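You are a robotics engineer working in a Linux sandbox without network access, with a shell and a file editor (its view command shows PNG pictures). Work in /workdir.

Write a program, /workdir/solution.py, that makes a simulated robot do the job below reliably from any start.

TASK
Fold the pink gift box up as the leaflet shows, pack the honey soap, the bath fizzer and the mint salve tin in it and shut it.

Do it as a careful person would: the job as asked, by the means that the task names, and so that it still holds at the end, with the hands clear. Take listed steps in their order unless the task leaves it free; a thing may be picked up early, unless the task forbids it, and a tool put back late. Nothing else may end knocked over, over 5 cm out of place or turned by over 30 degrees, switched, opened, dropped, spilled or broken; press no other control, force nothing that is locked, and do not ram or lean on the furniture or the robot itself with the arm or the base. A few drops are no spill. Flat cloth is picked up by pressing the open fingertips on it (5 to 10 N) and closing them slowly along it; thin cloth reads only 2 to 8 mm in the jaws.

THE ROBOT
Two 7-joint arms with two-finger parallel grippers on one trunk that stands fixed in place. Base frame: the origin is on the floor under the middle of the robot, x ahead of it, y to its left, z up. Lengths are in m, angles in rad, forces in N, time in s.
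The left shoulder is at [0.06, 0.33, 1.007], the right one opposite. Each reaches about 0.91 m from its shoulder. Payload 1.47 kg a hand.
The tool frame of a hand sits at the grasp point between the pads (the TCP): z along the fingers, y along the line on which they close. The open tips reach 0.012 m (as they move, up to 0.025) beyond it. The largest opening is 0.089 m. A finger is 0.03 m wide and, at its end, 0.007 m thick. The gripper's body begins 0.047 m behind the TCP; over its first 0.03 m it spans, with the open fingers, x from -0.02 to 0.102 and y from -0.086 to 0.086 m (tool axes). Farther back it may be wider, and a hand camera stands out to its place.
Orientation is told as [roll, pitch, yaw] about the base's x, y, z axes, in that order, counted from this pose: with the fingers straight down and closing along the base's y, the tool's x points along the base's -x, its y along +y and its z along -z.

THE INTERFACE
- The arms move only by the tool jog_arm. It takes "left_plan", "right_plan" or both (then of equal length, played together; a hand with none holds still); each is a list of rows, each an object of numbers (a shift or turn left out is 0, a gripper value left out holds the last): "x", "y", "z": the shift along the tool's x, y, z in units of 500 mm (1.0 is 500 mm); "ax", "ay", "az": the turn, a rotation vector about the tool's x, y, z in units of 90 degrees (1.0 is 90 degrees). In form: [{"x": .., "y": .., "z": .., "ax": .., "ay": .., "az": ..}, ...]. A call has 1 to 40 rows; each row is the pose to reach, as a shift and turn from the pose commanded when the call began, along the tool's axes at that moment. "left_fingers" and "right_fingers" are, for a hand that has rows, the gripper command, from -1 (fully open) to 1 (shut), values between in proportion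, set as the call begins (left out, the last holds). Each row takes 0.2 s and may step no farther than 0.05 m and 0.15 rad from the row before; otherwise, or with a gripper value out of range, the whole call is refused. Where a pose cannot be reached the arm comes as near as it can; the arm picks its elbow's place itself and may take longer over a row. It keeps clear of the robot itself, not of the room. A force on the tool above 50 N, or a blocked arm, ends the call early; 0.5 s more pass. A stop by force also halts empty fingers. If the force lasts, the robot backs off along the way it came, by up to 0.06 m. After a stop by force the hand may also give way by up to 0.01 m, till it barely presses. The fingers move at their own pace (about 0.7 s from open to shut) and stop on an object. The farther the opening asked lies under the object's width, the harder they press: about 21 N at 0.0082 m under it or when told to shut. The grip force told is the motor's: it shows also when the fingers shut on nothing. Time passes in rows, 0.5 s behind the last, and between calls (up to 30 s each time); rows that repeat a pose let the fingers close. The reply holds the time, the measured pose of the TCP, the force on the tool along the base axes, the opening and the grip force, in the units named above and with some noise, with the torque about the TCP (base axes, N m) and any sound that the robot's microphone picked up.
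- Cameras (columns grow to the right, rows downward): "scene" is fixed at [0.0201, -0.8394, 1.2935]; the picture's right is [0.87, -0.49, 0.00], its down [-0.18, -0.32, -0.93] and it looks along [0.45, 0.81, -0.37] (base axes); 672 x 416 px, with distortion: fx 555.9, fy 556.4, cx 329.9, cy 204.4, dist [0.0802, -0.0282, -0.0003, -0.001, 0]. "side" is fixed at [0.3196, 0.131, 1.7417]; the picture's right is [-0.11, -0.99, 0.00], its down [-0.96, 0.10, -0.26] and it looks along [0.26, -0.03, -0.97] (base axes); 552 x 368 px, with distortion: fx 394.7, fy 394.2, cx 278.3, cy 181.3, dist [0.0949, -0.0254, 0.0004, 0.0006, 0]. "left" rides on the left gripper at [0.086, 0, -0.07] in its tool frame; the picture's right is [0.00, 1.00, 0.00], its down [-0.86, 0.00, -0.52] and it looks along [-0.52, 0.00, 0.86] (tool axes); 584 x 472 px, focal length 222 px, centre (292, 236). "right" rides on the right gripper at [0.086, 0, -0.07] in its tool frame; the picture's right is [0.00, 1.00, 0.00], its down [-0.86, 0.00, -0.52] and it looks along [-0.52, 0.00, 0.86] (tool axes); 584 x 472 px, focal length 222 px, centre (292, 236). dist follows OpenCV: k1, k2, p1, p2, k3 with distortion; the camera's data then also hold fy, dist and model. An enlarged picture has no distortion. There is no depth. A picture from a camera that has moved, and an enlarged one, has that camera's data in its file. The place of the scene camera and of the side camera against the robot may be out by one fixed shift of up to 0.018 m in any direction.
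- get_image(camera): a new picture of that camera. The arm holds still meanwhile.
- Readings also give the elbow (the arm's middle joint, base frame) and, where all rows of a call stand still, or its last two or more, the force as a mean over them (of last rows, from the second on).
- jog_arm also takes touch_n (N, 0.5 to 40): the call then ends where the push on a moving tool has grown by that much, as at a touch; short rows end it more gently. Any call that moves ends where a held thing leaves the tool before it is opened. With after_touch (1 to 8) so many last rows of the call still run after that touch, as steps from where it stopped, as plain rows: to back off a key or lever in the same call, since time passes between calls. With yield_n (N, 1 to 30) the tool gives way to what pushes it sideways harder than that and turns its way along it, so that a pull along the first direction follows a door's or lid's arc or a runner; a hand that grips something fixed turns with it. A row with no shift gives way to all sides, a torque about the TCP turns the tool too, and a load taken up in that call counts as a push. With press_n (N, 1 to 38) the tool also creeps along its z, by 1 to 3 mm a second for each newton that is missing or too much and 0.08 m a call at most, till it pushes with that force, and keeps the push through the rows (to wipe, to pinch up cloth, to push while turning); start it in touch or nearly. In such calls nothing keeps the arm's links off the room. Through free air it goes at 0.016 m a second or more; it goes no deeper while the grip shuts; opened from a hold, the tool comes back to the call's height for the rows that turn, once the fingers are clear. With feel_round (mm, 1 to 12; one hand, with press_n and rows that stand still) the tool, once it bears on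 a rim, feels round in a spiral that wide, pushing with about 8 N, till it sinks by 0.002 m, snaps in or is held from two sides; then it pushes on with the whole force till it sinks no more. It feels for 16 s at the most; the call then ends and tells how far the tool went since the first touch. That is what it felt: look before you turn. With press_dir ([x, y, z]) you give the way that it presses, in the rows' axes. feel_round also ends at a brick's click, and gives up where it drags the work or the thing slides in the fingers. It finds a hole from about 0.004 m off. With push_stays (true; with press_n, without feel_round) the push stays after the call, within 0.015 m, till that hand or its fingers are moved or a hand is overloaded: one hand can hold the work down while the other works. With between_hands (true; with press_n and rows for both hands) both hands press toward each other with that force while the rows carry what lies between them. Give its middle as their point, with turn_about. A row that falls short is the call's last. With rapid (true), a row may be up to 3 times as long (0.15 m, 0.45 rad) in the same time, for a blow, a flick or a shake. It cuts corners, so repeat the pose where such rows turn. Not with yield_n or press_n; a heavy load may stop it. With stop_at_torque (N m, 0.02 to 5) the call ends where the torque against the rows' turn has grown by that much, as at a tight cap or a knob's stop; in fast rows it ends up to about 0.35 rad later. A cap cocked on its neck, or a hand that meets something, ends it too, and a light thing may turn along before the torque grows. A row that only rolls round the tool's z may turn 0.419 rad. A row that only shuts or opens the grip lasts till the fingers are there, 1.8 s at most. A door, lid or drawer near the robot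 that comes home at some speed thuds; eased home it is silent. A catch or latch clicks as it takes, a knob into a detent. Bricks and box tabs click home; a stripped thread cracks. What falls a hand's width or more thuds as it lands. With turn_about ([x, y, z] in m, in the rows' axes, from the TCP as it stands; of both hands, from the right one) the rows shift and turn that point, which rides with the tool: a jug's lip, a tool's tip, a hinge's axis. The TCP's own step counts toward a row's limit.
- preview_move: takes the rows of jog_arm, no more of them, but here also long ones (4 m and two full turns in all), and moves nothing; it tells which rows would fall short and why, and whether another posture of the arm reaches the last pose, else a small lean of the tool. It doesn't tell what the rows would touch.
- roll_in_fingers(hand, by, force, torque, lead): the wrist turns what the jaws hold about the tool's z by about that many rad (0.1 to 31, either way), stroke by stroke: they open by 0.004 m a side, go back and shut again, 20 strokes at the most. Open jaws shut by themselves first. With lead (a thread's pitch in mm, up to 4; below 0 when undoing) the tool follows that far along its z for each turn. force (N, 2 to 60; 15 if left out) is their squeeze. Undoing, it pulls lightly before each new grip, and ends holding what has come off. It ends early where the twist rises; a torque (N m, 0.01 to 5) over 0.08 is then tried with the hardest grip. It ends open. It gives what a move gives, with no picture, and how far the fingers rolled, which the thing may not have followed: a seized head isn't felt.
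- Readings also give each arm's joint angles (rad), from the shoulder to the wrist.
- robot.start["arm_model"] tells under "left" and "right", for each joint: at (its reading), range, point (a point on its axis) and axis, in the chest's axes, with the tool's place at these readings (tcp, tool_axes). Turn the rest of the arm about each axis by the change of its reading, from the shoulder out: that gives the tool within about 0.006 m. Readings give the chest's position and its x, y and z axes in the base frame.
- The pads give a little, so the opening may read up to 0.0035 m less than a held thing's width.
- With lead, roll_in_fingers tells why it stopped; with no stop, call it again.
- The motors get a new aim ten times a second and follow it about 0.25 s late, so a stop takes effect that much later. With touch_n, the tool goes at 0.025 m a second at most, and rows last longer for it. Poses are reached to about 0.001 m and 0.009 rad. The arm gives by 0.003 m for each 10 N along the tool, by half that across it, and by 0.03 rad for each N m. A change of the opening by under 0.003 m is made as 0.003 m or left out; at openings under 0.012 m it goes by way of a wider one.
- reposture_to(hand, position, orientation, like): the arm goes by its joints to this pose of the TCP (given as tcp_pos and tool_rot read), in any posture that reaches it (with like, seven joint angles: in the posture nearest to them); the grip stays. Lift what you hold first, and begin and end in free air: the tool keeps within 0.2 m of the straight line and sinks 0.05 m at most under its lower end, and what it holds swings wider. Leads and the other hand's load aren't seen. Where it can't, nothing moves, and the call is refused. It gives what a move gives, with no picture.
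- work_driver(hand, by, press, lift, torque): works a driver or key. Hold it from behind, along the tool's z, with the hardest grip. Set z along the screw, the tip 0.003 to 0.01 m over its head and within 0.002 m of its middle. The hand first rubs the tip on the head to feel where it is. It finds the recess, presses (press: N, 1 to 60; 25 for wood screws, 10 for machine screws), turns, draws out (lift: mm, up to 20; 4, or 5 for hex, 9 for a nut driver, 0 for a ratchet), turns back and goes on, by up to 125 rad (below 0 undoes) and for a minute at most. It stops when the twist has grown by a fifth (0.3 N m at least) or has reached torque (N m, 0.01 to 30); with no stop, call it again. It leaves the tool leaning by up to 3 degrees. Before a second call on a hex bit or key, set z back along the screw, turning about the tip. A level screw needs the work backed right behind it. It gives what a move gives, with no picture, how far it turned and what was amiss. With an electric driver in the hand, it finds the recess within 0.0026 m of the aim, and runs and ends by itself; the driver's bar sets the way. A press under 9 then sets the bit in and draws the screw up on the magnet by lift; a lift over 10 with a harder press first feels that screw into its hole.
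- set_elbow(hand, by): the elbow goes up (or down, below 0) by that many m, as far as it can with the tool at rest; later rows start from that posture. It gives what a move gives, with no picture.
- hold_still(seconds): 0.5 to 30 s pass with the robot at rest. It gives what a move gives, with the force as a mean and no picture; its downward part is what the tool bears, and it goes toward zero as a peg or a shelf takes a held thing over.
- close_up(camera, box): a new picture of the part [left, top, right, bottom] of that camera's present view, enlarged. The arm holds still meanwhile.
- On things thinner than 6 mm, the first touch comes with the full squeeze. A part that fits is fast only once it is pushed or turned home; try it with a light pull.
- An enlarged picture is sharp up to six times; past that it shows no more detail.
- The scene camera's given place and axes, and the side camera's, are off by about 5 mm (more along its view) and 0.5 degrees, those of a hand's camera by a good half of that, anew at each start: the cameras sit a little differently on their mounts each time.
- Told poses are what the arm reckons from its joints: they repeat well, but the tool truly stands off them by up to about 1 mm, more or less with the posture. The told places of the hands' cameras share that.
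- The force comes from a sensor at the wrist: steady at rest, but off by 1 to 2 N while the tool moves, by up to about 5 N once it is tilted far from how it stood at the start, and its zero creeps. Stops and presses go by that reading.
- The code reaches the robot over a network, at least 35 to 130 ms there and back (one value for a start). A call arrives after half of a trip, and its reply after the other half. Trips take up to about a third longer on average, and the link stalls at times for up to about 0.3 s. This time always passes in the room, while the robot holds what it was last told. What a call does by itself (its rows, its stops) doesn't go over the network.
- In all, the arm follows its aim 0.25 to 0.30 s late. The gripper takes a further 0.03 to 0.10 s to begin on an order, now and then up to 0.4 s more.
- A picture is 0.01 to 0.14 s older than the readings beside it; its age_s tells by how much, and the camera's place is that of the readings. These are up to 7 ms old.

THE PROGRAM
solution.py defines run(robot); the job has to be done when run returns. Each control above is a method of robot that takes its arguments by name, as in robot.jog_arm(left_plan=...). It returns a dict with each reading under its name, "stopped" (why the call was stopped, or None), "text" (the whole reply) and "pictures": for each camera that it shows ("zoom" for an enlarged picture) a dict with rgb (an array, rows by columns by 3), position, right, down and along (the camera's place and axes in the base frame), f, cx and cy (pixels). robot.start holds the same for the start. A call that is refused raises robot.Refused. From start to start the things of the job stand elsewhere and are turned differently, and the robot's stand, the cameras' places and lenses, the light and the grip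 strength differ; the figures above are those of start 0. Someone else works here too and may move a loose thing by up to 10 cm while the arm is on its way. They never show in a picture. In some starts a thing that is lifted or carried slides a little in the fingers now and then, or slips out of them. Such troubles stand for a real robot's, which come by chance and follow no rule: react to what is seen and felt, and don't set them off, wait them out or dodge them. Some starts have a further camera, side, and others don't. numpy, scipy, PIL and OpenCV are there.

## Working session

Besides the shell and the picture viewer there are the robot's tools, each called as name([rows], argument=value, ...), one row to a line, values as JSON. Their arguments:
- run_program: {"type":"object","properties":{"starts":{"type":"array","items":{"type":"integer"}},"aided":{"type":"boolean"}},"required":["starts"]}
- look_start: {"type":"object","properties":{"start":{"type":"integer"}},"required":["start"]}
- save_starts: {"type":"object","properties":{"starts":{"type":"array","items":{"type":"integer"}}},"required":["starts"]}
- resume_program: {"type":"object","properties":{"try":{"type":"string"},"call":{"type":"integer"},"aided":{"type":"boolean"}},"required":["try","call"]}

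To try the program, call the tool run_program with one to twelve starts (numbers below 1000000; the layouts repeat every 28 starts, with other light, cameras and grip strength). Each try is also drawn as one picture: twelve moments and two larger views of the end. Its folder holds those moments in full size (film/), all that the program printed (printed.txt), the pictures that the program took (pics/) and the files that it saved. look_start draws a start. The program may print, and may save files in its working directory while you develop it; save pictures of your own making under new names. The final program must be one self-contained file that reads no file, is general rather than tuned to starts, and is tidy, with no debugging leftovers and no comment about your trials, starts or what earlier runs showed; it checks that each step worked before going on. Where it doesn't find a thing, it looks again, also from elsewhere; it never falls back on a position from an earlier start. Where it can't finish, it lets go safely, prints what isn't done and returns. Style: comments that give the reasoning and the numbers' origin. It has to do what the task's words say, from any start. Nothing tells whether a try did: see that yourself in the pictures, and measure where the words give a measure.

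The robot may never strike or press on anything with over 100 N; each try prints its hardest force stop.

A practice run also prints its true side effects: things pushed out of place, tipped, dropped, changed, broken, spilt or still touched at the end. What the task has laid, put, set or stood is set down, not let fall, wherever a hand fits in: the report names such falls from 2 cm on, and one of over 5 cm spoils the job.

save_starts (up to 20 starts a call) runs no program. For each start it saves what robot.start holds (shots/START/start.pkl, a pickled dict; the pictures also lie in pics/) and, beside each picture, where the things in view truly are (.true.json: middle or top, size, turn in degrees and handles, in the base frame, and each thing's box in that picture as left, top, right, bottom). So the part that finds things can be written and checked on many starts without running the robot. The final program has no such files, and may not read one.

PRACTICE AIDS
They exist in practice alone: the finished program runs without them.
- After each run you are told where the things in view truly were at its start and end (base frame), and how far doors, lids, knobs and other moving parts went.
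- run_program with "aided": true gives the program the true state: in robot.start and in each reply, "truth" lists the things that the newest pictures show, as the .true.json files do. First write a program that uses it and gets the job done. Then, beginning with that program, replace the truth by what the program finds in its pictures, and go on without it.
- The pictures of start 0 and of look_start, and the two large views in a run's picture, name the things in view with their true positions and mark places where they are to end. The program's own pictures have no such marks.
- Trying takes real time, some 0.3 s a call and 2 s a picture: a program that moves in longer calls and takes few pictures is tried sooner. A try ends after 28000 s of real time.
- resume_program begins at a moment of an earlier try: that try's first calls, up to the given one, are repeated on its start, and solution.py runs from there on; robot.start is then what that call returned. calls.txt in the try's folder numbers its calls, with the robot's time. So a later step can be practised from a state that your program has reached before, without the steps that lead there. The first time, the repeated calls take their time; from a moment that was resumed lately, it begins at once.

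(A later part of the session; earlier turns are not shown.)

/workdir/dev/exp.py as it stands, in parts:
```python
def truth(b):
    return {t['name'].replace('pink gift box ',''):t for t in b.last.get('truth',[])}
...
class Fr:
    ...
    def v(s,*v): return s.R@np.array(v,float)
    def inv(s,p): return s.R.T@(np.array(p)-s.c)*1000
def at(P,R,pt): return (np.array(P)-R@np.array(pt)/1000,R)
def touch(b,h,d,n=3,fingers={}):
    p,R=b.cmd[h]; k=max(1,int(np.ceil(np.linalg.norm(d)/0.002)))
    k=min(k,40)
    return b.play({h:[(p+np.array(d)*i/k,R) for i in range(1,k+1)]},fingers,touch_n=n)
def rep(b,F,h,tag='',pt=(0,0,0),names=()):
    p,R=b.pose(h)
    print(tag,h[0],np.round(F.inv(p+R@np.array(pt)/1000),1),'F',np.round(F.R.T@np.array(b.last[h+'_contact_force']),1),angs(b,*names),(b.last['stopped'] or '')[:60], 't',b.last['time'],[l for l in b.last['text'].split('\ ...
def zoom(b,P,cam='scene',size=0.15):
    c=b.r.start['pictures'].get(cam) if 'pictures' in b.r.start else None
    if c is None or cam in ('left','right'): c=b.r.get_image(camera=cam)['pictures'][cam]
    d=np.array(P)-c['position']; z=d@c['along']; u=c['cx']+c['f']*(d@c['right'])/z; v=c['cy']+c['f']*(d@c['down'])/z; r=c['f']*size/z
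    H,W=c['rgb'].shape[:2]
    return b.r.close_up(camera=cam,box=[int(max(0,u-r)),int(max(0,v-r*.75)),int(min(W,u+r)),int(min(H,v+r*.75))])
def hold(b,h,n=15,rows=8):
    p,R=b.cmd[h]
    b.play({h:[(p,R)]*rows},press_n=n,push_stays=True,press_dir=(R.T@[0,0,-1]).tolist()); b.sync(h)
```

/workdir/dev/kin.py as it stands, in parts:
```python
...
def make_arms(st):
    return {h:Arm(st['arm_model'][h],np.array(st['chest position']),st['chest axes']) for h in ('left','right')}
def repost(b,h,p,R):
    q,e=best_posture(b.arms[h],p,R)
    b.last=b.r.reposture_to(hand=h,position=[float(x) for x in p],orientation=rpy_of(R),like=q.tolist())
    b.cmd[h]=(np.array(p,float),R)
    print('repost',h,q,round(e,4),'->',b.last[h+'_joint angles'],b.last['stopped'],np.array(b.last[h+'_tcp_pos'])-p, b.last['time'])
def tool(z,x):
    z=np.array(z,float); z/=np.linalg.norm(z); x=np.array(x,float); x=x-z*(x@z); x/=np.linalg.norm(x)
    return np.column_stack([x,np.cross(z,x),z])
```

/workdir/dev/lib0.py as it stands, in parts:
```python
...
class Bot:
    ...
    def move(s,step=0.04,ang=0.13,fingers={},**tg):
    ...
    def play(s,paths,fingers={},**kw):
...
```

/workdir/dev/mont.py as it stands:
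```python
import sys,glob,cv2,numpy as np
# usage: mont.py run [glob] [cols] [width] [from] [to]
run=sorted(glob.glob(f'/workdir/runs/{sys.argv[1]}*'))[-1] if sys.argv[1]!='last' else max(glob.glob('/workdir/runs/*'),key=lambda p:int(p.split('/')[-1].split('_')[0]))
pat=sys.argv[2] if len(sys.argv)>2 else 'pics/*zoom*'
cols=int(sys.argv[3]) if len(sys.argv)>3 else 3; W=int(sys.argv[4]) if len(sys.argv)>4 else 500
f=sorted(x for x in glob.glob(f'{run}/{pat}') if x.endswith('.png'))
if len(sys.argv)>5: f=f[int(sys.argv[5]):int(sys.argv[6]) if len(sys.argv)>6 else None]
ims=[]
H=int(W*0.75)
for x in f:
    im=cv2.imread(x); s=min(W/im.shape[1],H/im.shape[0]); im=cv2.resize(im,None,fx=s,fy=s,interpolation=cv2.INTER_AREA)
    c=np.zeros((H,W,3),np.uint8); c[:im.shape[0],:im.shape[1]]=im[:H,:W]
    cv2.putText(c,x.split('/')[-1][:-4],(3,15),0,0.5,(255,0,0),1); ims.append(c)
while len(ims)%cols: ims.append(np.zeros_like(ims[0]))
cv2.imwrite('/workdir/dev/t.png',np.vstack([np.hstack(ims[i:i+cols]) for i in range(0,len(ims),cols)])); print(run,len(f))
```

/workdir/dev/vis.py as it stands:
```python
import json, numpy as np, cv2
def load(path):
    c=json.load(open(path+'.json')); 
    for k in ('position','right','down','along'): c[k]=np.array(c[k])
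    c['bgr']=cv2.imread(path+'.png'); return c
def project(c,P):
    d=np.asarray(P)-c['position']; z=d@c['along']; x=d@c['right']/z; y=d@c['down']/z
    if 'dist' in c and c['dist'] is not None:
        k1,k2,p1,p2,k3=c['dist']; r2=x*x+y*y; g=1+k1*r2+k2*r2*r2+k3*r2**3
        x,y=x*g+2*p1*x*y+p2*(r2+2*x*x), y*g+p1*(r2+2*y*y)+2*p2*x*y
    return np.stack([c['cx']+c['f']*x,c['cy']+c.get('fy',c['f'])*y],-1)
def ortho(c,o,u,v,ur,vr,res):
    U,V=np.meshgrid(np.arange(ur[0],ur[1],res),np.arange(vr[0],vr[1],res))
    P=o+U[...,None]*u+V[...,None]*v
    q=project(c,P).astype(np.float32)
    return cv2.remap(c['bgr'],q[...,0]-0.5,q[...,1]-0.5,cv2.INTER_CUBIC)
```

View /workdir/dev/t.png

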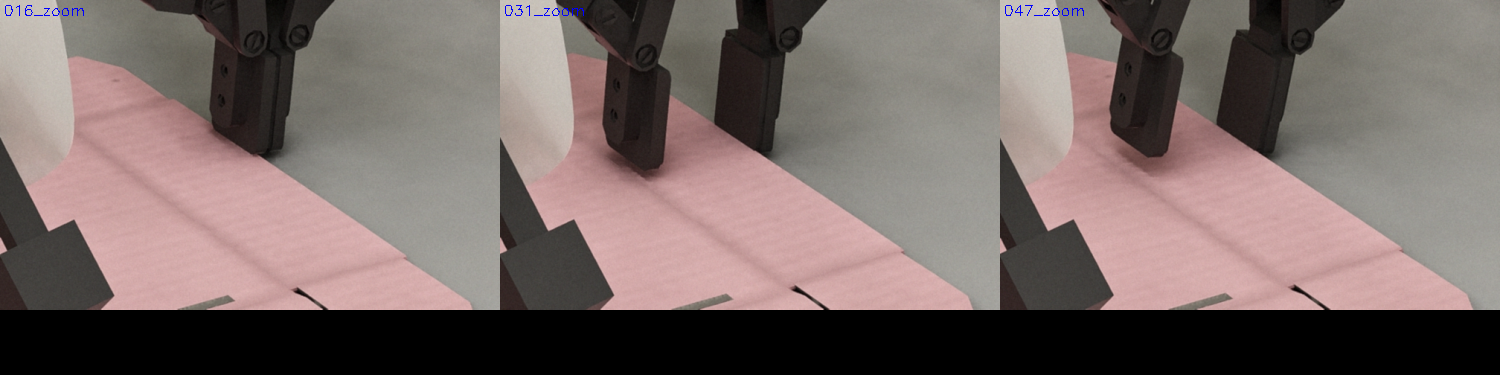

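```bash
cd /workdir; cat > dev/e3.py <<'E'
def run(robot):
    b=Bot(robot); b.arms=make_arms(robot.start); F=Fr([0.52,0.173,0.74],1)
    Rr=tool(F.v(-0.1,0.3,-1),F.v(0,-1,0))
    repost(b,'right',*at(F.p(-40,-60,150),Rr,(0,0,23)))
    b.move(right=at(F.p(-40,-60,12),Rr,(0,0,23)),fingers={'right':1})
    hold(b,'right',20); rep(b,F,'right','press',(0,0,23))
    F.c[:2]=truth(b)['pink gift box']['centre'][:2]
    for k,(tilt,w,x0) in enumerate(((5,0.040,131),(3,0.060,129))):
        R=tool(F.v(-np.tan(np.radians(tilt)),0,-1),F.v(0,1,0))
        s=np.sign(R[0,1]); pt=(0,s*w*500,23.5)
        if k==0: repost(b,'left',*at(F.p(142,30,100),R,pt))
        b.move(left=at(F.p(141,30,10),R,pt),fingers={'left':1-2*w/0.0889}); b.play({'left':[b.cmd['left']]*3})
        touch(b,'left',[0,0,-0.016],3); rep(b,F,'left','touch',pt)
        p,R=b.cmd['left']; z0=F.inv(p+R@np.array(pt)/1000)[2]
        b.move(left=at(F.p(x0,30,z0-0.3),R,pt),step=0.003); rep(b,F,'left','in',pt)
        r=-86.5+x0
        b.play({'left':[at(F.p(86.5+r*np.cos(np.radians(a)),30,z0+r*np.sin(np.radians(a))),R,pt) for a in (10,20,30)]}); rep(b,F,'left',f'arc',pt)
        if truth(b)['right side']['now']>10: break
    for x,z in ((118,24),(112,26),(105,28),(97,30),(88,32),(100,32),(125,32),(80,32),(100,32),(72,32),(100,32),(64,30),(100,32)):
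        b.move(left=at(F.p(x,30,z),R,pt),step=0.01); rep(b,F,'left','push',pt)
        if x in (112,72): zoom(b,F.p(100,30,30),size=0.12)
    b.r.hold_still(seconds=10); b.last=b.r.hold_still(seconds=10)
    rep(b,F,'right','press',(0,0,23))
E
cat dev/lib0.py dev/kin.py dev/exp.py dev/e3.py > solution.py
```

```text
(no output)
```

run_program(starts=[27], aided=true)

```text
start 27: the program ran to its end; ended at 69 s after 31 calls; force stops 0; side effects: gift box is still touched; picture: runs/009_start27/film.png
truly, at the start (base frame, m): pink gift box middle [0.52, 0.173, 0.741], turned 1.0 degrees; honey soap middle [0.566, -0.104, 0.75], turned -111.0 degrees; pink gift box inside top [0.52, 0.174, 0.743], turned 1.0 degrees; bath fizzer middle [0.718, -0.147, 0.75], turned -57.0 degrees; mint salve tin middle [0.442, -0.128, 0.749], turned 114.0 degrees; pink gift box left back ear middle [0.408, 0.277, 0.741], turned to 0.0 degrees (shut 90.0, open 0.0); pink gift box left side middle [0.409, 0.171, 0.741], turned to 0.0 degrees (shut 90.0, open 0.0); pink gift box back wall middle [0.519, 0.279, 0.741], turned to -0.0 degrees (shut 90.0, open 0.0); pink gift box left lid wing middle [0.417, 0.382, 0.741], turned to 0.0 degrees (shut 90.0, open 0.0); pink gift box lid middle [0.518, 0.38, 0.741], turned to 0.0 degrees (shut 90.0, open 0.0); pink gift box left front ear middle [0.411, 0.064, 0.741], turned to -0.0 degrees (shut 90.0, open 0.0); pink gift box front wall middle [0.522, 0.066, 0.741], turned to -0.0 degrees (shut 90.0, open 0.0); pink gift box right back ear middle [0.63, 0.28, 0.741], turned to 0.0 degrees (shut 90.0, open 0.0); pink gift box right side middle [0.631, 0.174, 0.741], turned to 0.0 degrees (shut 90.0, open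 0.0); pink gift box wall top middle [0.522, 0.038, 0.741], turned to -0.0 degrees (shut 90.0, open 0.0); pink gift box right lid wing middle [0.618, 0.384, 0.741], turned to 0.0 degrees (shut 90.0, open 0.0)
truly, at the end (base frame, m): pink gift box middle [0.52, 0.177, 0.742], turned 3.0 degrees; honey soap middle [0.566, -0.104, 0.75], turned -111.0 degrees; pink gift box inside top [0.52, 0.179, 0.743], turned 3.0 degrees; bath fizzer middle [0.718, -0.147, 0.75], turned -57.0 degrees; mint salve tin middle [0.442, -0.128, 0.749], turned 114.0 degrees; pink gift box front wall middle [0.525, 0.071, 0.742], turned to 0.0 degrees (shut 90.0, open 0.0); pink gift box right side middle [0.631, 0.182, 0.742], turned to 0.0 degrees (shut 90.0, open 0.0); pink gift box wall top middle [0.526, 0.043, 0.742], turned to -0.0 degrees (shut 90.0, open 0.0); pink gift box left front ear middle [0.414, 0.065, 0.742], turned to 0.0 degrees (shut 90.0, open 0.0); pink gift box left side middle [0.409, 0.172, 0.742], turned to 0.0 degrees (shut 90.0, open 0.0); pink gift box inner wall middle [0.527, 0.016, 0.742], turned to -0.0 degrees (shut 90.0, open 0.0); pink gift box right back ear middle [0.626, 0.288, 0.742], turned to -0.0 degrees (shut 90.0, open 0.0); pink gift box back wall middle [0.515, 0.283, 0.742], turned to -0.0 degrees (shut 90.0, open 0.0); pink gift box right front ear middle [0.636, 0.075, 0.742], turned to 0.0 degrees (shut 90.0, open 0.0); pink gift box left back ear middle [0.404, 0.278, 0.742], turned to 0.0 degrees (shut 90.0, open 0.0); pink gift box right lid wing middle [0.611, 0.392, 0.742], turned to 0.0 degrees (shut 90.0, open 0.0)
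truly, parts that move: pink gift box left back ear turns from 90 (shut) to 0 (open) degrees: 0 at the start, 0 to 0 on the way, 0 at the end; pink gift box left side turns from 90 (shut) to 0 (open) degrees: 0 at the start, 0 to 0 on the way, 0 at the end; pink gift box back wall turns from 90 (shut) to 0 (open) degrees: -0 at the start, -0 to -0 on the way, -0 at the end; pink gift box left lid wing turns from 90 (shut) to 0 (open) degrees: 0 at the start, 0 to 0 on the way, 0 at the end; pink gift box lid turns from 90 (shut) to 0 (open) degrees: 0 at the start, 0 to 0 on the way, 0 at the end; pink gift box left front ear turns from 90 (shut) to 0 (open) degrees: -0 at the start, -0 to -0 on the way, 0 at the end; pink gift box front wall turns from 90 (shut) to 0 (open) degrees: -0 at the start, -0 to -0 on the way, 0 at the end; pink gift box right back ear turns from 90 (shut) to 0 (open) degrees: 0 at the start, 0 to 0 on the way, -0 at the end
repost right [0.6633 0.43   0.057  1.6791 0.3239 0.9439 2.1021] 0.0 -> [0.684, 0.431, 0.031, 1.677, 0.342, 0.948, 2.091] None [0.0001 0.0004 0.0001] 6.0
press r [-38.5 -58.3   7.4] F [-5.2 -4.8 19.4]  box=[0.522, 0.174, 0.741],1.0,0  t 9.8 []
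repost left [ 0.2169  0.5956 -0.0201  1.495   0.0331  1.1365  1.7729] 0.0001 -> [0.216, 0.599, -0.021, 1.489, 0.037, 1.14, 1.772] None [ 0.0001 -0.0004  0.    ] 15.6
touch l [140.6  30.2   0.7] F [0.  0.  0.7]  box=[0.522, 0.174, 0.741],1.0,0 stopped in row 8 (left hand): the force on the tool changed  t 20.4 []
in l [133.3  31.6   0.9] F [5.  1.2 0.1] right side=0.6 box=[0.522, 0.175, 0.742],1.0,0  t 21.9 []
arc l [124.6  29.9  22.5] F [0.1 0.1 0.2]  box=[0.521, 0.175, 0.742],1.0,0  t 23.2 []
touch l [141.5  30.3  -3.1] F [-0.3  0.1  0.7]  box=[0.521, 0.175, 0.741],1.0,0 stopped in row 8 (left hand): the force on the tool changed  t 28.4 []
in l [131.7  31.9  -2.4] F [ 6.2  1.7 -0.3] right side=0.9 box=[0.52, 0.176, 0.741],2.0,0  t 30.1 []
arc l [122.6  29.1  17.9] F [-0.1  0.1  0.2]  box=[0.519, 0.177, 0.742],3.0,0  t 31.6 []
push l [117.3  29.6  23.1] F [-0.1  0.2  0.1]  box=[0.52, 0.177, 0.742],3.0,0  t 32.5 []
push l [111.4  29.6  26.1] F [ 0.   0.2 -0.1]  box=[0.52, 0.177, 0.742],3.0,0  t 33.4 []
push l [104.7  29.3  28.4] F [0.1 0.1 0. ]  box=[0.52, 0.177, 0.742],3.0,0  t 34.4 []
push l [96.3 29.7 29.3] F [-0.1  0.3  0. ]  box=[0.52, 0.177, 0.742],3.0,0  t 35.3 []
push l [87.5 29.6 31.9] F [0.  0.1 0.1]  box=[0.52, 0.177, 0.742],3.0,0  t 36.4 []
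push l [99.5 29.8 32. ] F [-0.1  0.1  0. ]  box=[0.52, 0.177, 0.742],3.0,0  t 37.5 []
push l [125.2  29.9  32.5] F [-0.1  0.1  0. ]  box=[0.52, 0.177, 0.742],3.0,0  t 38.8 []
push l [79.1 30.  31.8] F [ 0.   0.1 -0.2]  box=[0.52, 0.177, 0.742],3.0,0  t 40.5 []
push l [100.1  29.6  31.9] F [-0.1  0.2  0.2]  box=[0.52, 0.177, 0.742],3.0,0  t 41.6 []
push l [71.5 29.6 31.8] F [0.  0.2 0. ]  box=[0.52, 0.177, 0.742],3.0,0  t 42.9 []
push l [99.4 29.6 31.8] F [0.1 0.2 0.1]  box=[0.52, 0.177, 0.742],3.0,0  t 44.4 []
push l [63.5 29.5 30.1] F [-0.1  0.3  0.1]  box=[0.52, 0.177, 0.742],3.0,0  t 45.9 []
push l [99.6 29.7 32.3] F [-0.2  0.1 -0.1]  box=[0.52, 0.177, 0.742],3.0,0  t 47.4 []
press r [-39.4 -57.8   7.6] F [-2.9 -1.5 18.8]  box=[0.52, 0.177, 0.742],3.0,0  t 68.7 []
```

```bash
cd /workdir; cat > dev/e3.py <<'E'
def run(robot):
    b=Bot(robot); b.arms=make_arms(robot.start); F=Fr([0.52,0.173,0.74],1)
    Rr=tool(F.v(0.45,0,-1),F.v(-1,0,0))
    repost(b,'right',*at(F.p(20,0,150),Rr,(0,0,12)))
    b.move(right=at(F.p(20,0,13),Rr,(0,0,12)),fingers={'right':-1})
    hold(b,'right',30); rep(b,F,'right','press',(0,0,12))
    F.c[:2]=truth(b)['pink gift box']['centre'][:2]
    for k,(tilt,w,x0) in enumerate(((5,0.040,128),(5,0.040,125))):
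        R=tool(F.v(-np.tan(np.radians(tilt)),0,-1),F.v(0,1,0))
        s=np.sign(R[0,1]); pt=(0,s*w*500,23.5)
        if k==0: repost(b,'left',*at(F.p(142,0,100),R,pt))
        b.move(left=at(F.p(141,0,10),R,pt),fingers={'left':1-2*w/0.0889}); b.play({'left':[b.cmd['left']]*3})
        touch(b,'left',[0,0,-0.016],3); rep(b,F,'left','touch',pt)
        p,R=b.cmd['left']; z0=F.inv(p+R@np.array(pt)/1000)[2]
        b.move(left=at(F.p(x0,0,z0-0.7),R,pt),step=0.004); rep(b,F,'left','in',pt); print(b.last['left_width'],b.last['left_tool_rot'])
        r=-86.5+x0
        for a in (3,6,9,12,16,20,25,30):
            b.play({'left':[at(F.p(86.5+r*np.cos(np.radians(a)),0,z0-0.7+r*np.sin(np.radians(a))),R,pt)]}); rep(b,F,'left',f'arc',pt)
            if abs(b.last['left_contact_force'][0])<1: break
        if truth(b)['right side']['now']>10: break
    else: return
    for x,z in ((118,24),(112,26),(105,28),(97,30),(88,32),(100,32),(125,32),(80,32),(100,32),(72,32),(100,32),(64,30),(100,32)):
        b.move(left=at(F.p(x,0,z),R,pt),step=0.01); rep(b,F,'left','push',pt)
        if x in (112,72): zoom(b,F.p(100,30,30),size=0.12)
    b.r.hold_still(seconds=10); b.last=b.r.hold_still(seconds=10)
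    rep(b,F,'right','press',(0,0,23))
E
cat dev/lib0.py dev/kin.py dev/exp.py dev/e3.py > solution.py
```

```text
(no output)
```

run_program(starts=[27], aided=true)

```text
start 27: the program crashed; ended at 0 s after 1 calls; force stops 0; side effects: none; picture: runs/010_start27/film.png
truly, at the start (base frame, m): pink gift box middle [0.52, 0.173, 0.741], turned 1.0 degrees; honey soap middle [0.566, -0.104, 0.75], turned -111.0 degrees; pink gift box inside top [0.52, 0.174, 0.743], turned 1.0 degrees; bath fizzer middle [0.718, -0.147, 0.75], turned -57.0 degrees; mint salve tin middle [0.442, -0.128, 0.749], turned 114.0 degrees; pink gift box left back ear middle [0.408, 0.277, 0.741], turned to 0.0 degrees (shut 90.0, open 0.0); pink gift box left side middle [0.409, 0.171, 0.741], turned to 0.0 degrees (shut 90.0, open 0.0); pink gift box back wall middle [0.519, 0.279, 0.741], turned to -0.0 degrees (shut 90.0, open 0.0); pink gift box left lid wing middle [0.417, 0.382, 0.741], turned to 0.0 degrees (shut 90.0, open 0.0); pink gift box lid middle [0.518, 0.38, 0.741], turned to 0.0 degrees (shut 90.0, open 0.0); pink gift box left front ear middle [0.411, 0.064, 0.741], turned to -0.0 degrees (shut 90.0, open 0.0); pink gift box front wall middle [0.522, 0.066, 0.741], turned to -0.0 degrees (shut 90.0, open 0.0); pink gift box right back ear middle [0.63, 0.28, 0.741], turned to 0.0 degrees (shut 90.0, open 0.0); pink gift box right side middle [0.631, 0.174, 0.741], turned to 0.0 degrees (shut 90.0, open 0.0); pink gift box wall top middle [0.522, 0.038, 0.741], turned to -0.0 degrees (shut 90.0, open 0.0); pink gift box right lid wing middle [0.618, 0.384, 0.741], turned to 0.0 degrees (shut 90.0, open 0.0)
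truly, at the end (base frame, m): pink gift box middle [0.52, 0.173, 0.741], turned 1.0 degrees; honey soap middle [0.566, -0.104, 0.75], turned -111.0 degrees; pink gift box inside top [0.52, 0.174, 0.743], turned 1.0 degrees; bath fizzer middle [0.718, -0.147, 0.75], turned -57.0 degrees; mint salve tin middle [0.442, -0.128, 0.749], turned 114.0 degrees; pink gift box left back ear middle [0.408, 0.277, 0.741], turned to 0.0 degrees (shut 90.0, open 0.0); pink gift box left side middle [0.409, 0.171, 0.741], turned to 0.0 degrees (shut 90.0, open 0.0); pink gift box back wall middle [0.519, 0.279, 0.741], turned to -0.0 degrees (shut 90.0, open 0.0); pink gift box left lid wing middle [0.417, 0.382, 0.741], turned to 0.0 degrees (shut 90.0, open 0.0); pink gift box lid middle [0.518, 0.38, 0.741], turned to 0.0 degrees (shut 90.0, open 0.0); pink gift box left front ear middle [0.411, 0.064, 0.741], turned to -0.0 degrees (shut 90.0, open 0.0); pink gift box front wall middle [0.522, 0.066, 0.741], turned to -0.0 degrees (shut 90.0, open 0.0); pink gift box right back ear middle [0.63, 0.28, 0.741], turned to 0.0 degrees (shut 90.0, open 0.0); pink gift box right side middle [0.631, 0.174, 0.741], turned to 0.0 degrees (shut 90.0, open 0.0); pink gift box wall top middle [0.522, 0.038, 0.741], turned to -0.0 degrees (shut 90.0, open 0.0); pink gift box right lid wing middle [0.618, 0.384, 0.741], turned to 0.0 degrees (shut 90.0, open 0.0)
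truly, parts that move: pink gift box left back ear turns from 90 (shut) to 0 (open) degrees: 0 at the start, 0 to 0 on the way, 0 at the end; pink gift box left side turns from 90 (shut) to 0 (open) degrees: 0 at the start, 0 to 0 on the way, 0 at the end; pink gift box back wall turns from 90 (shut) to 0 (open) degrees: -0 at the start, -0 to -0 on the way, -0 at the end; pink gift box left lid wing turns from 90 (shut) to 0 (open) degrees: 0 at the start, 0 to 0 on the way, 0 at the end; pink gift box lid turns from 90 (shut) to 0 (open) degrees: 0 at the start, 0 to 0 on the way, 0 at the end; pink gift box left front ear turns from 90 (shut) to 0 (open) degrees: -0 at the start, -0 to -0 on the way, -0 at the end; pink gift box front wall turns from 90 (shut) to 0 (open) degrees: -0 at the start, -0 to -0 on the way, -0 at the end; pink gift box right back ear turns from 90 (shut) to 0 (open) degrees: 0 at the start, 0 to 0 on the way, 0 at the end
Traceback (most recent call last):
  File "solution.py", line 122, in run
    repost(b,'right',*at(F.p(20,0,150),Rr,(0,0,12)))
    ~~~~~~^^^^^^^^^^^^^^^^^^^^^^^^^^^^^^^^^^^^^^^^^^
  File "solution.py", line 85, in repost
    b.last=b.r.reposture_to(hand=h,position=[float(x) for x in p],orientation=rpy_of(R),like=q.tolist())
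           ~~~~~~~~~~~~~~~~^^^^^^^^^^^^^^^^^^^^^^^^^^^^^^^^^^^^^^^^^^^^^^^^^^^^^^^^^^^^^^^^^^^^^^^^^^^^^
Refused: it found no way there; nothing moved
```

```bash
cd /workdir; python3 - <<'E'
s=open('dev/e3.py').read()
s=s.replace("    repost(b,'right',*at(F.p(20,0,150)","    repost(b,'left',F.p(150,100,150),tool([0,0,-1],F.v(0,1,0)))\n    repost(b,'right',*at(F.p(20,0,150)")
open('dev/e3.py','w').write(s)
E
cat dev/lib0.py dev/kin.py dev/exp.py dev/e3.py > solution.py
```

```text
(no output)
```

run_program(starts=[27], aided=true)

```text
start 27: the program ran to its end; ended at 65 s after 34 calls; force stops 0; side effects: gift box is still touched; picture: runs/011_start27/film.png
truly, at the start (base frame, m): pink gift box middle [0.52, 0.173, 0.741], turned 1.0 degrees; honey soap middle [0.566, -0.104, 0.75], turned -111.0 degrees; pink gift box inside top [0.52, 0.174, 0.743], turned 1.0 degrees; bath fizzer middle [0.718, -0.147, 0.75], turned -57.0 degrees; mint salve tin middle [0.442, -0.128, 0.749], turned 114.0 degrees; pink gift box left back ear middle [0.408, 0.277, 0.741], turned to 0.0 degrees (shut 90.0, open 0.0); pink gift box left side middle [0.409, 0.171, 0.741], turned to 0.0 degrees (shut 90.0, open 0.0); pink gift box back wall middle [0.519, 0.279, 0.741], turned to -0.0 degrees (shut 90.0, open 0.0); pink gift box left lid wing middle [0.417, 0.382, 0.741], turned to 0.0 degrees (shut 90.0, open 0.0); pink gift box lid middle [0.518, 0.38, 0.741], turned to 0.0 degrees (shut 90.0, open 0.0); pink gift box left front ear middle [0.411, 0.064, 0.741], turned to -0.0 degrees (shut 90.0, open 0.0); pink gift box front wall middle [0.522, 0.066, 0.741], turned to -0.0 degrees (shut 90.0, open 0.0); pink gift box right back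 ear middle [0.63, 0.28, 0.741], turned to 0.0 degrees (shut 90.0, open 0.0); pink gift box right side middle [0.631, 0.174, 0.741], turned to 0.0 degrees (shut 90.0, open 0.0); pink gift box wall top middle [0.522, 0.038, 0.741], turned to -0.0 degrees (shut 90.0, open 0.0); pink gift box right lid wing middle [0.618, 0.384, 0.741], turned to 0.0 degrees (shut 90.0, open 0.0)
truly, at the end (base frame, m): pink gift box middle [0.514, 0.187, 0.741], turned 2.0 degrees; honey soap middle [0.566, -0.104, 0.75], turned -111.0 degrees; pink gift box inside top [0.514, 0.189, 0.743], turned 2.0 degrees; bath fizzer middle [0.718, -0.147, 0.75], turned -57.0 degrees; mint salve tin middle [0.442, -0.128, 0.749], turned 114.0 degrees; pink gift box right side middle [0.623, 0.191, 0.751], turned to 23.3 degrees (shut 90.0, open 0.0); pink gift box right front ear middle [0.626, 0.083, 0.751], turned to 0.0 degrees (shut 90.0, open 0.0); pink gift box front wall middle [0.517, 0.081, 0.742], turned to 0.1 degrees (shut 90.0, open 0.0); pink gift box back wall middle [0.511, 0.294, 0.742], turned to 0.0 degrees (shut 90.0, open 0.0); pink gift box right back ear middle [0.62, 0.296, 0.751], turned to 0.0 degrees (shut 90.0, open 0.0); pink gift box left side middle [0.403, 0.184, 0.742], turned to 0.0 degrees (shut 90.0, open 0.0); pink gift box wall top middle [0.518, 0.053, 0.742], turned to -0.0 degrees (shut 90.0, open 0.0); pink gift box inner wall middle [0.519, 0.026, 0.742], turned to -0.0 degrees (shut 90.0, open 0.0); pink gift box left front ear middle [0.406, 0.077, 0.742], turned to 0.0 degrees (shut 90.0, open 0.0); pink gift box left back ear middle [0.4, 0.29, 0.742], turned to 0.0 degrees (shut 90.0, open 0.0); pink gift box lid middle [0.508, 0.395, 0.742],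 turned to -0.0 degrees (shut 90.0, open 0.0)
truly, parts that move: pink gift box left back ear turns from 90 (shut) to 0 (open) degrees: 0 at the start, 0 to 0 on the way, 0 at the end; pink gift box left side turns from 90 (shut) to 0 (open) degrees: 0 at the start, 0 to 0 on the way, 0 at the end; pink gift box back wall turns from 90 (shut) to 0 (open) degrees: -0 at the start, -0 to -0 on the way, 0 at the end; pink gift box left lid wing turns from 90 (shut) to 0 (open) degrees: 0 at the start, 0 to 0 on the way, 0 at the end; pink gift box lid turns from 90 (shut) to 0 (open) degrees: 0 at the start, 0 to 0 on the way, -0 at the end; pink gift box left front ear turns from 90 (shut) to 0 (open) degrees: -0 at the start, -0 to -0 on the way, 0 at the end; pink gift box front wall turns from 90 (shut) to 0 (open) degrees: -0 at the start, -0 to 0.1 on the way, 0.1 at the end; pink gift box right back ear turns from 90 (shut) to 0 (open) degrees: 0 at the start, 0 to 0 on the way, 0 at the end
75, 0.741],1.0,0 stopped in row 8 (left hand): the force on the tool changed  t 18.7 []
in l [133.6   0.1   3. ] F [10.5 -0.8 -0.3] right side=3.1 box=[0.522, 0.175, 0.741],1.0,0  t 20.2 []
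0.0418 [-0.066, 0.0, -1.552]
arc l [133.5   0.1   4.7] F [10.8 -1.  -0.4] right side=5.3 box=[0.522, 0.175, 0.741],1.0,0  t 21.1 []
arc l [133.    0.4   7.5] F [11.  -1.1 -0.9] right side=8.5 box=[0.522, 0.175, 0.741],1.0,0  t 22.0 []
arc l [132.8   0.5   9.1] F [10.9 -1.1 -1. ] right side=10.3 box=[0.522, 0.175, 0.741],1.0,0  t 22.9 []
arc l [132.2   0.3  11.1] F [10.6 -1.1 -1.3] right side=12.8 box=[0.522, 0.175, 0.741],1.0,0  t 23.8 []
arc l [131.7   0.3  13.3] F [10.8 -1.  -1.6] right side=15.6 box=[0.522, 0.175, 0.741],1.0,0  t 24.7 []
arc l [130.8   0.5  16.3] F [ 9.7 -0.8 -1.6] right side=19.3 box=[0.522, 0.175, 0.741],1.0,0  t 25.6 []
arc l [129.4   0.7  19.7] F [ 9.2 -0.9 -0.7] right side=23.6 box=[0.522, 0.175, 0.741],1.0,0  t 26.5 []
arc l [127.7   0.5  23. ] F [ 9.4 -0.7 -0.2] right side=28.0 box=[0.522, 0.175, 0.741],1.0,0  t 27.5 []
push l [124.3   1.   28.5] F [9.5 0.3 1.4] right side=35.5 box=[0.522, 0.175, 0.741],1.0,0  t 28.4 []
push l [120.3   0.8  33.3] F [10.7  0.3  4.3] right side=42.8 box=[0.522, 0.175, 0.741],1.0,0  t 29.3 []
push l [116.    0.9  37.3] F [14.7 -0.1  4.7] right side=49.7 box=[0.522, 0.175, 0.741],1.0,0  t 30.4 []
push l [111.8   2.5  39.5] F [22.   0.2  2.2] right side=52.9 box=[0.52, 0.177, 0.741],1.0,0  t 31.3 []
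push l [99.1  4.6 38. ] F [22.  2.  1.] right side=23.3 box=[0.516, 0.179, 0.741],1.0,0  t 32.2 []
push l [102.4   2.1  32.1] F [ 7.6  1.8 -1.6] right side=23.3 box=[0.516, 0.179, 0.741],1.0,0  t 33.4 []
push l [124.7   0.9  30.7] F [-0.3 -0.3  0.1] right side=23.3 box=[0.517, 0.179, 0.741],1.0,0  t 34.7 []
push l [90.7  4.8 34.3] F [27.1  1.6 -5.8] right side=23.3 box=[0.514, 0.182, 0.741],1.0,0  t 36.4 []
push l [101.7   1.8  31.4] F [ 7.   1.1 -2.6] right side=23.3 box=[0.515, 0.182, 0.741],1.0,0  t 37.7 []
push l [84.6  5.8 34.1] F [33.2  1.8 -7.7] right side=23.3 box=[0.51, 0.186, 0.741],2.0,0  t 39.0 []
push l [101.    2.5  30.4] F [ 5.1  2.3 -3.7] right side=23.3 box=[0.513, 0.186, 0.741],2.0,0  t 40.4 []
push l [78.9  6.9 33.3] F [38.1  3.5 -8.5] right side=23.3 box=[0.506, 0.189, 0.741],2.0,0  t 41.9 []
push l [101.1   2.9  29.8] F [ 5.9  2.5 -4.5] right side=23.3 box=[0.513, 0.188, 0.741],2.0,0  t 43.4 []
press r [19.8 11.3 -2.8] F [-12.7  -0.1  28.2] right side=23.3 box=[0.514, 0.187, 0.741],2.0,0  t 64.7 []
```

```bash
cd /workdir; head -7 runs/011_start27/printed.txt | cut -c1-150; python3 dev/mont.py 011 'pics/*zoom*' 2 600
```

```text
repost left [ 0.1119  0.5425 -0.0294  1.5228  0.0172  1.0765  1.6669] 0.0 -> [0.127, 0.541, -0.047, 1.524, 0.026, 1.075, 1.66] None [-0.      0.0002  
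repost right [ 0.9145  0.6366 -0.0254  1.4425 -0.4212  0.8293 -2.0126] 0.0001 -> [0.892, 0.639, 0.007, 1.436, -0.443, 0.84, -2.004] None [ 0.      0.0
press r [22.1  3.6  8.2] F [-7.5 -8.1 29.6]  box=[0.522, 0.175, 0.741],1.0,0  t 11.9 []
repost left [ 0.2595  0.621  -0.0169  1.4539  0.0355  1.1512  1.8178] 0.0001 -> [0.26, 0.62, -0.016, 1.454, 0.03, 1.152, 1.826] None [-0.0008 -0.0006 
touch l [141.6  -0.1   0.5] F [0.1 0.3 0.3]  box=[0.522, 0.175, 0.741],1.0,0 stopped in row 8 (left hand): the force on the tool changed  t 18.7 []
in l [133.6   0.1   3. ] F [10.5 -0.8 -0.3] right side=3.1 box=[0.522, 0.175, 0.741],1.0,0  t 20.2 []
0.0418 [-0.066, 0.0, -1.552]
/workdir/runs/011_start27 2
```

View /workdir/dev/t.png

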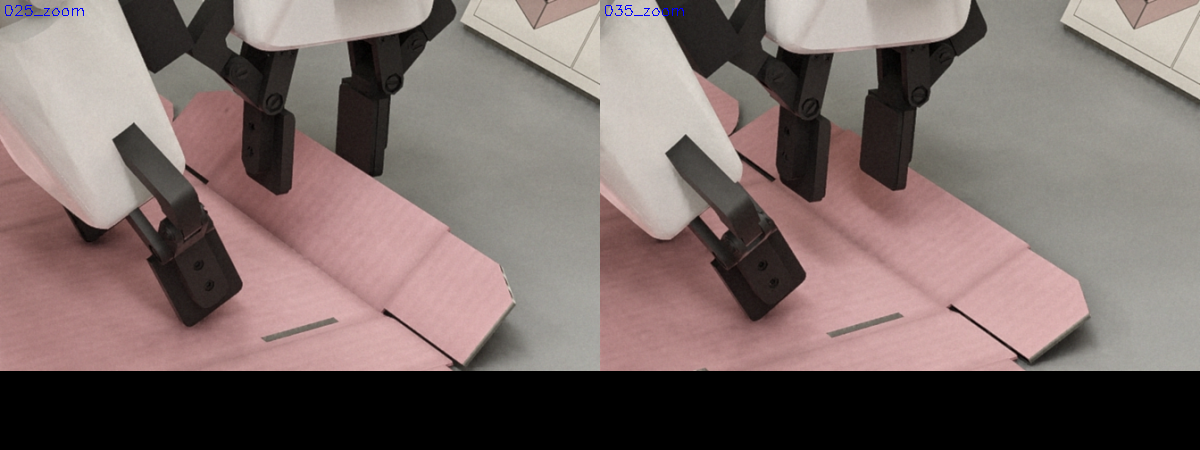

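```bash
cd /workdir
python3 - <<'E'
import sys; sys.path.insert(0,'dev')
from vis import *
ims=[]
for s in range(28):
    c=load(f'shots/{s}/pics/000_side')
    im=ortho(c,np.array([0,0,0.74]),np.array([0,-1,0]),np.array([-1,0,0]),(-0.75,0.5),(-1.05,-0.15),0.0033)
    f=lambda x,y:(int((0.75-y)/0.0033),int((1.05-x)/0.0033))
    for x in (0.3,0.5,0.7,0.9): cv2.line(im,f(x,0.75),f(x,-0.5),(255,0,0),1)
    for y in (0.4,0,-0.4): cv2.line(im,f(1.05,y),f(0.15,y),(255,0,0),1)
    cv2.putText(im,str(s),(3,20),0,0.7,(0,0,255),2); ims.append(im)
ims+=[ims[0]*0]*2
cv2.imwrite('dev/t.png',np.vstack([np.hstack(ims[i:i+5]) for i in range(0,30,5)]))
E
```

```text
(no output)
```

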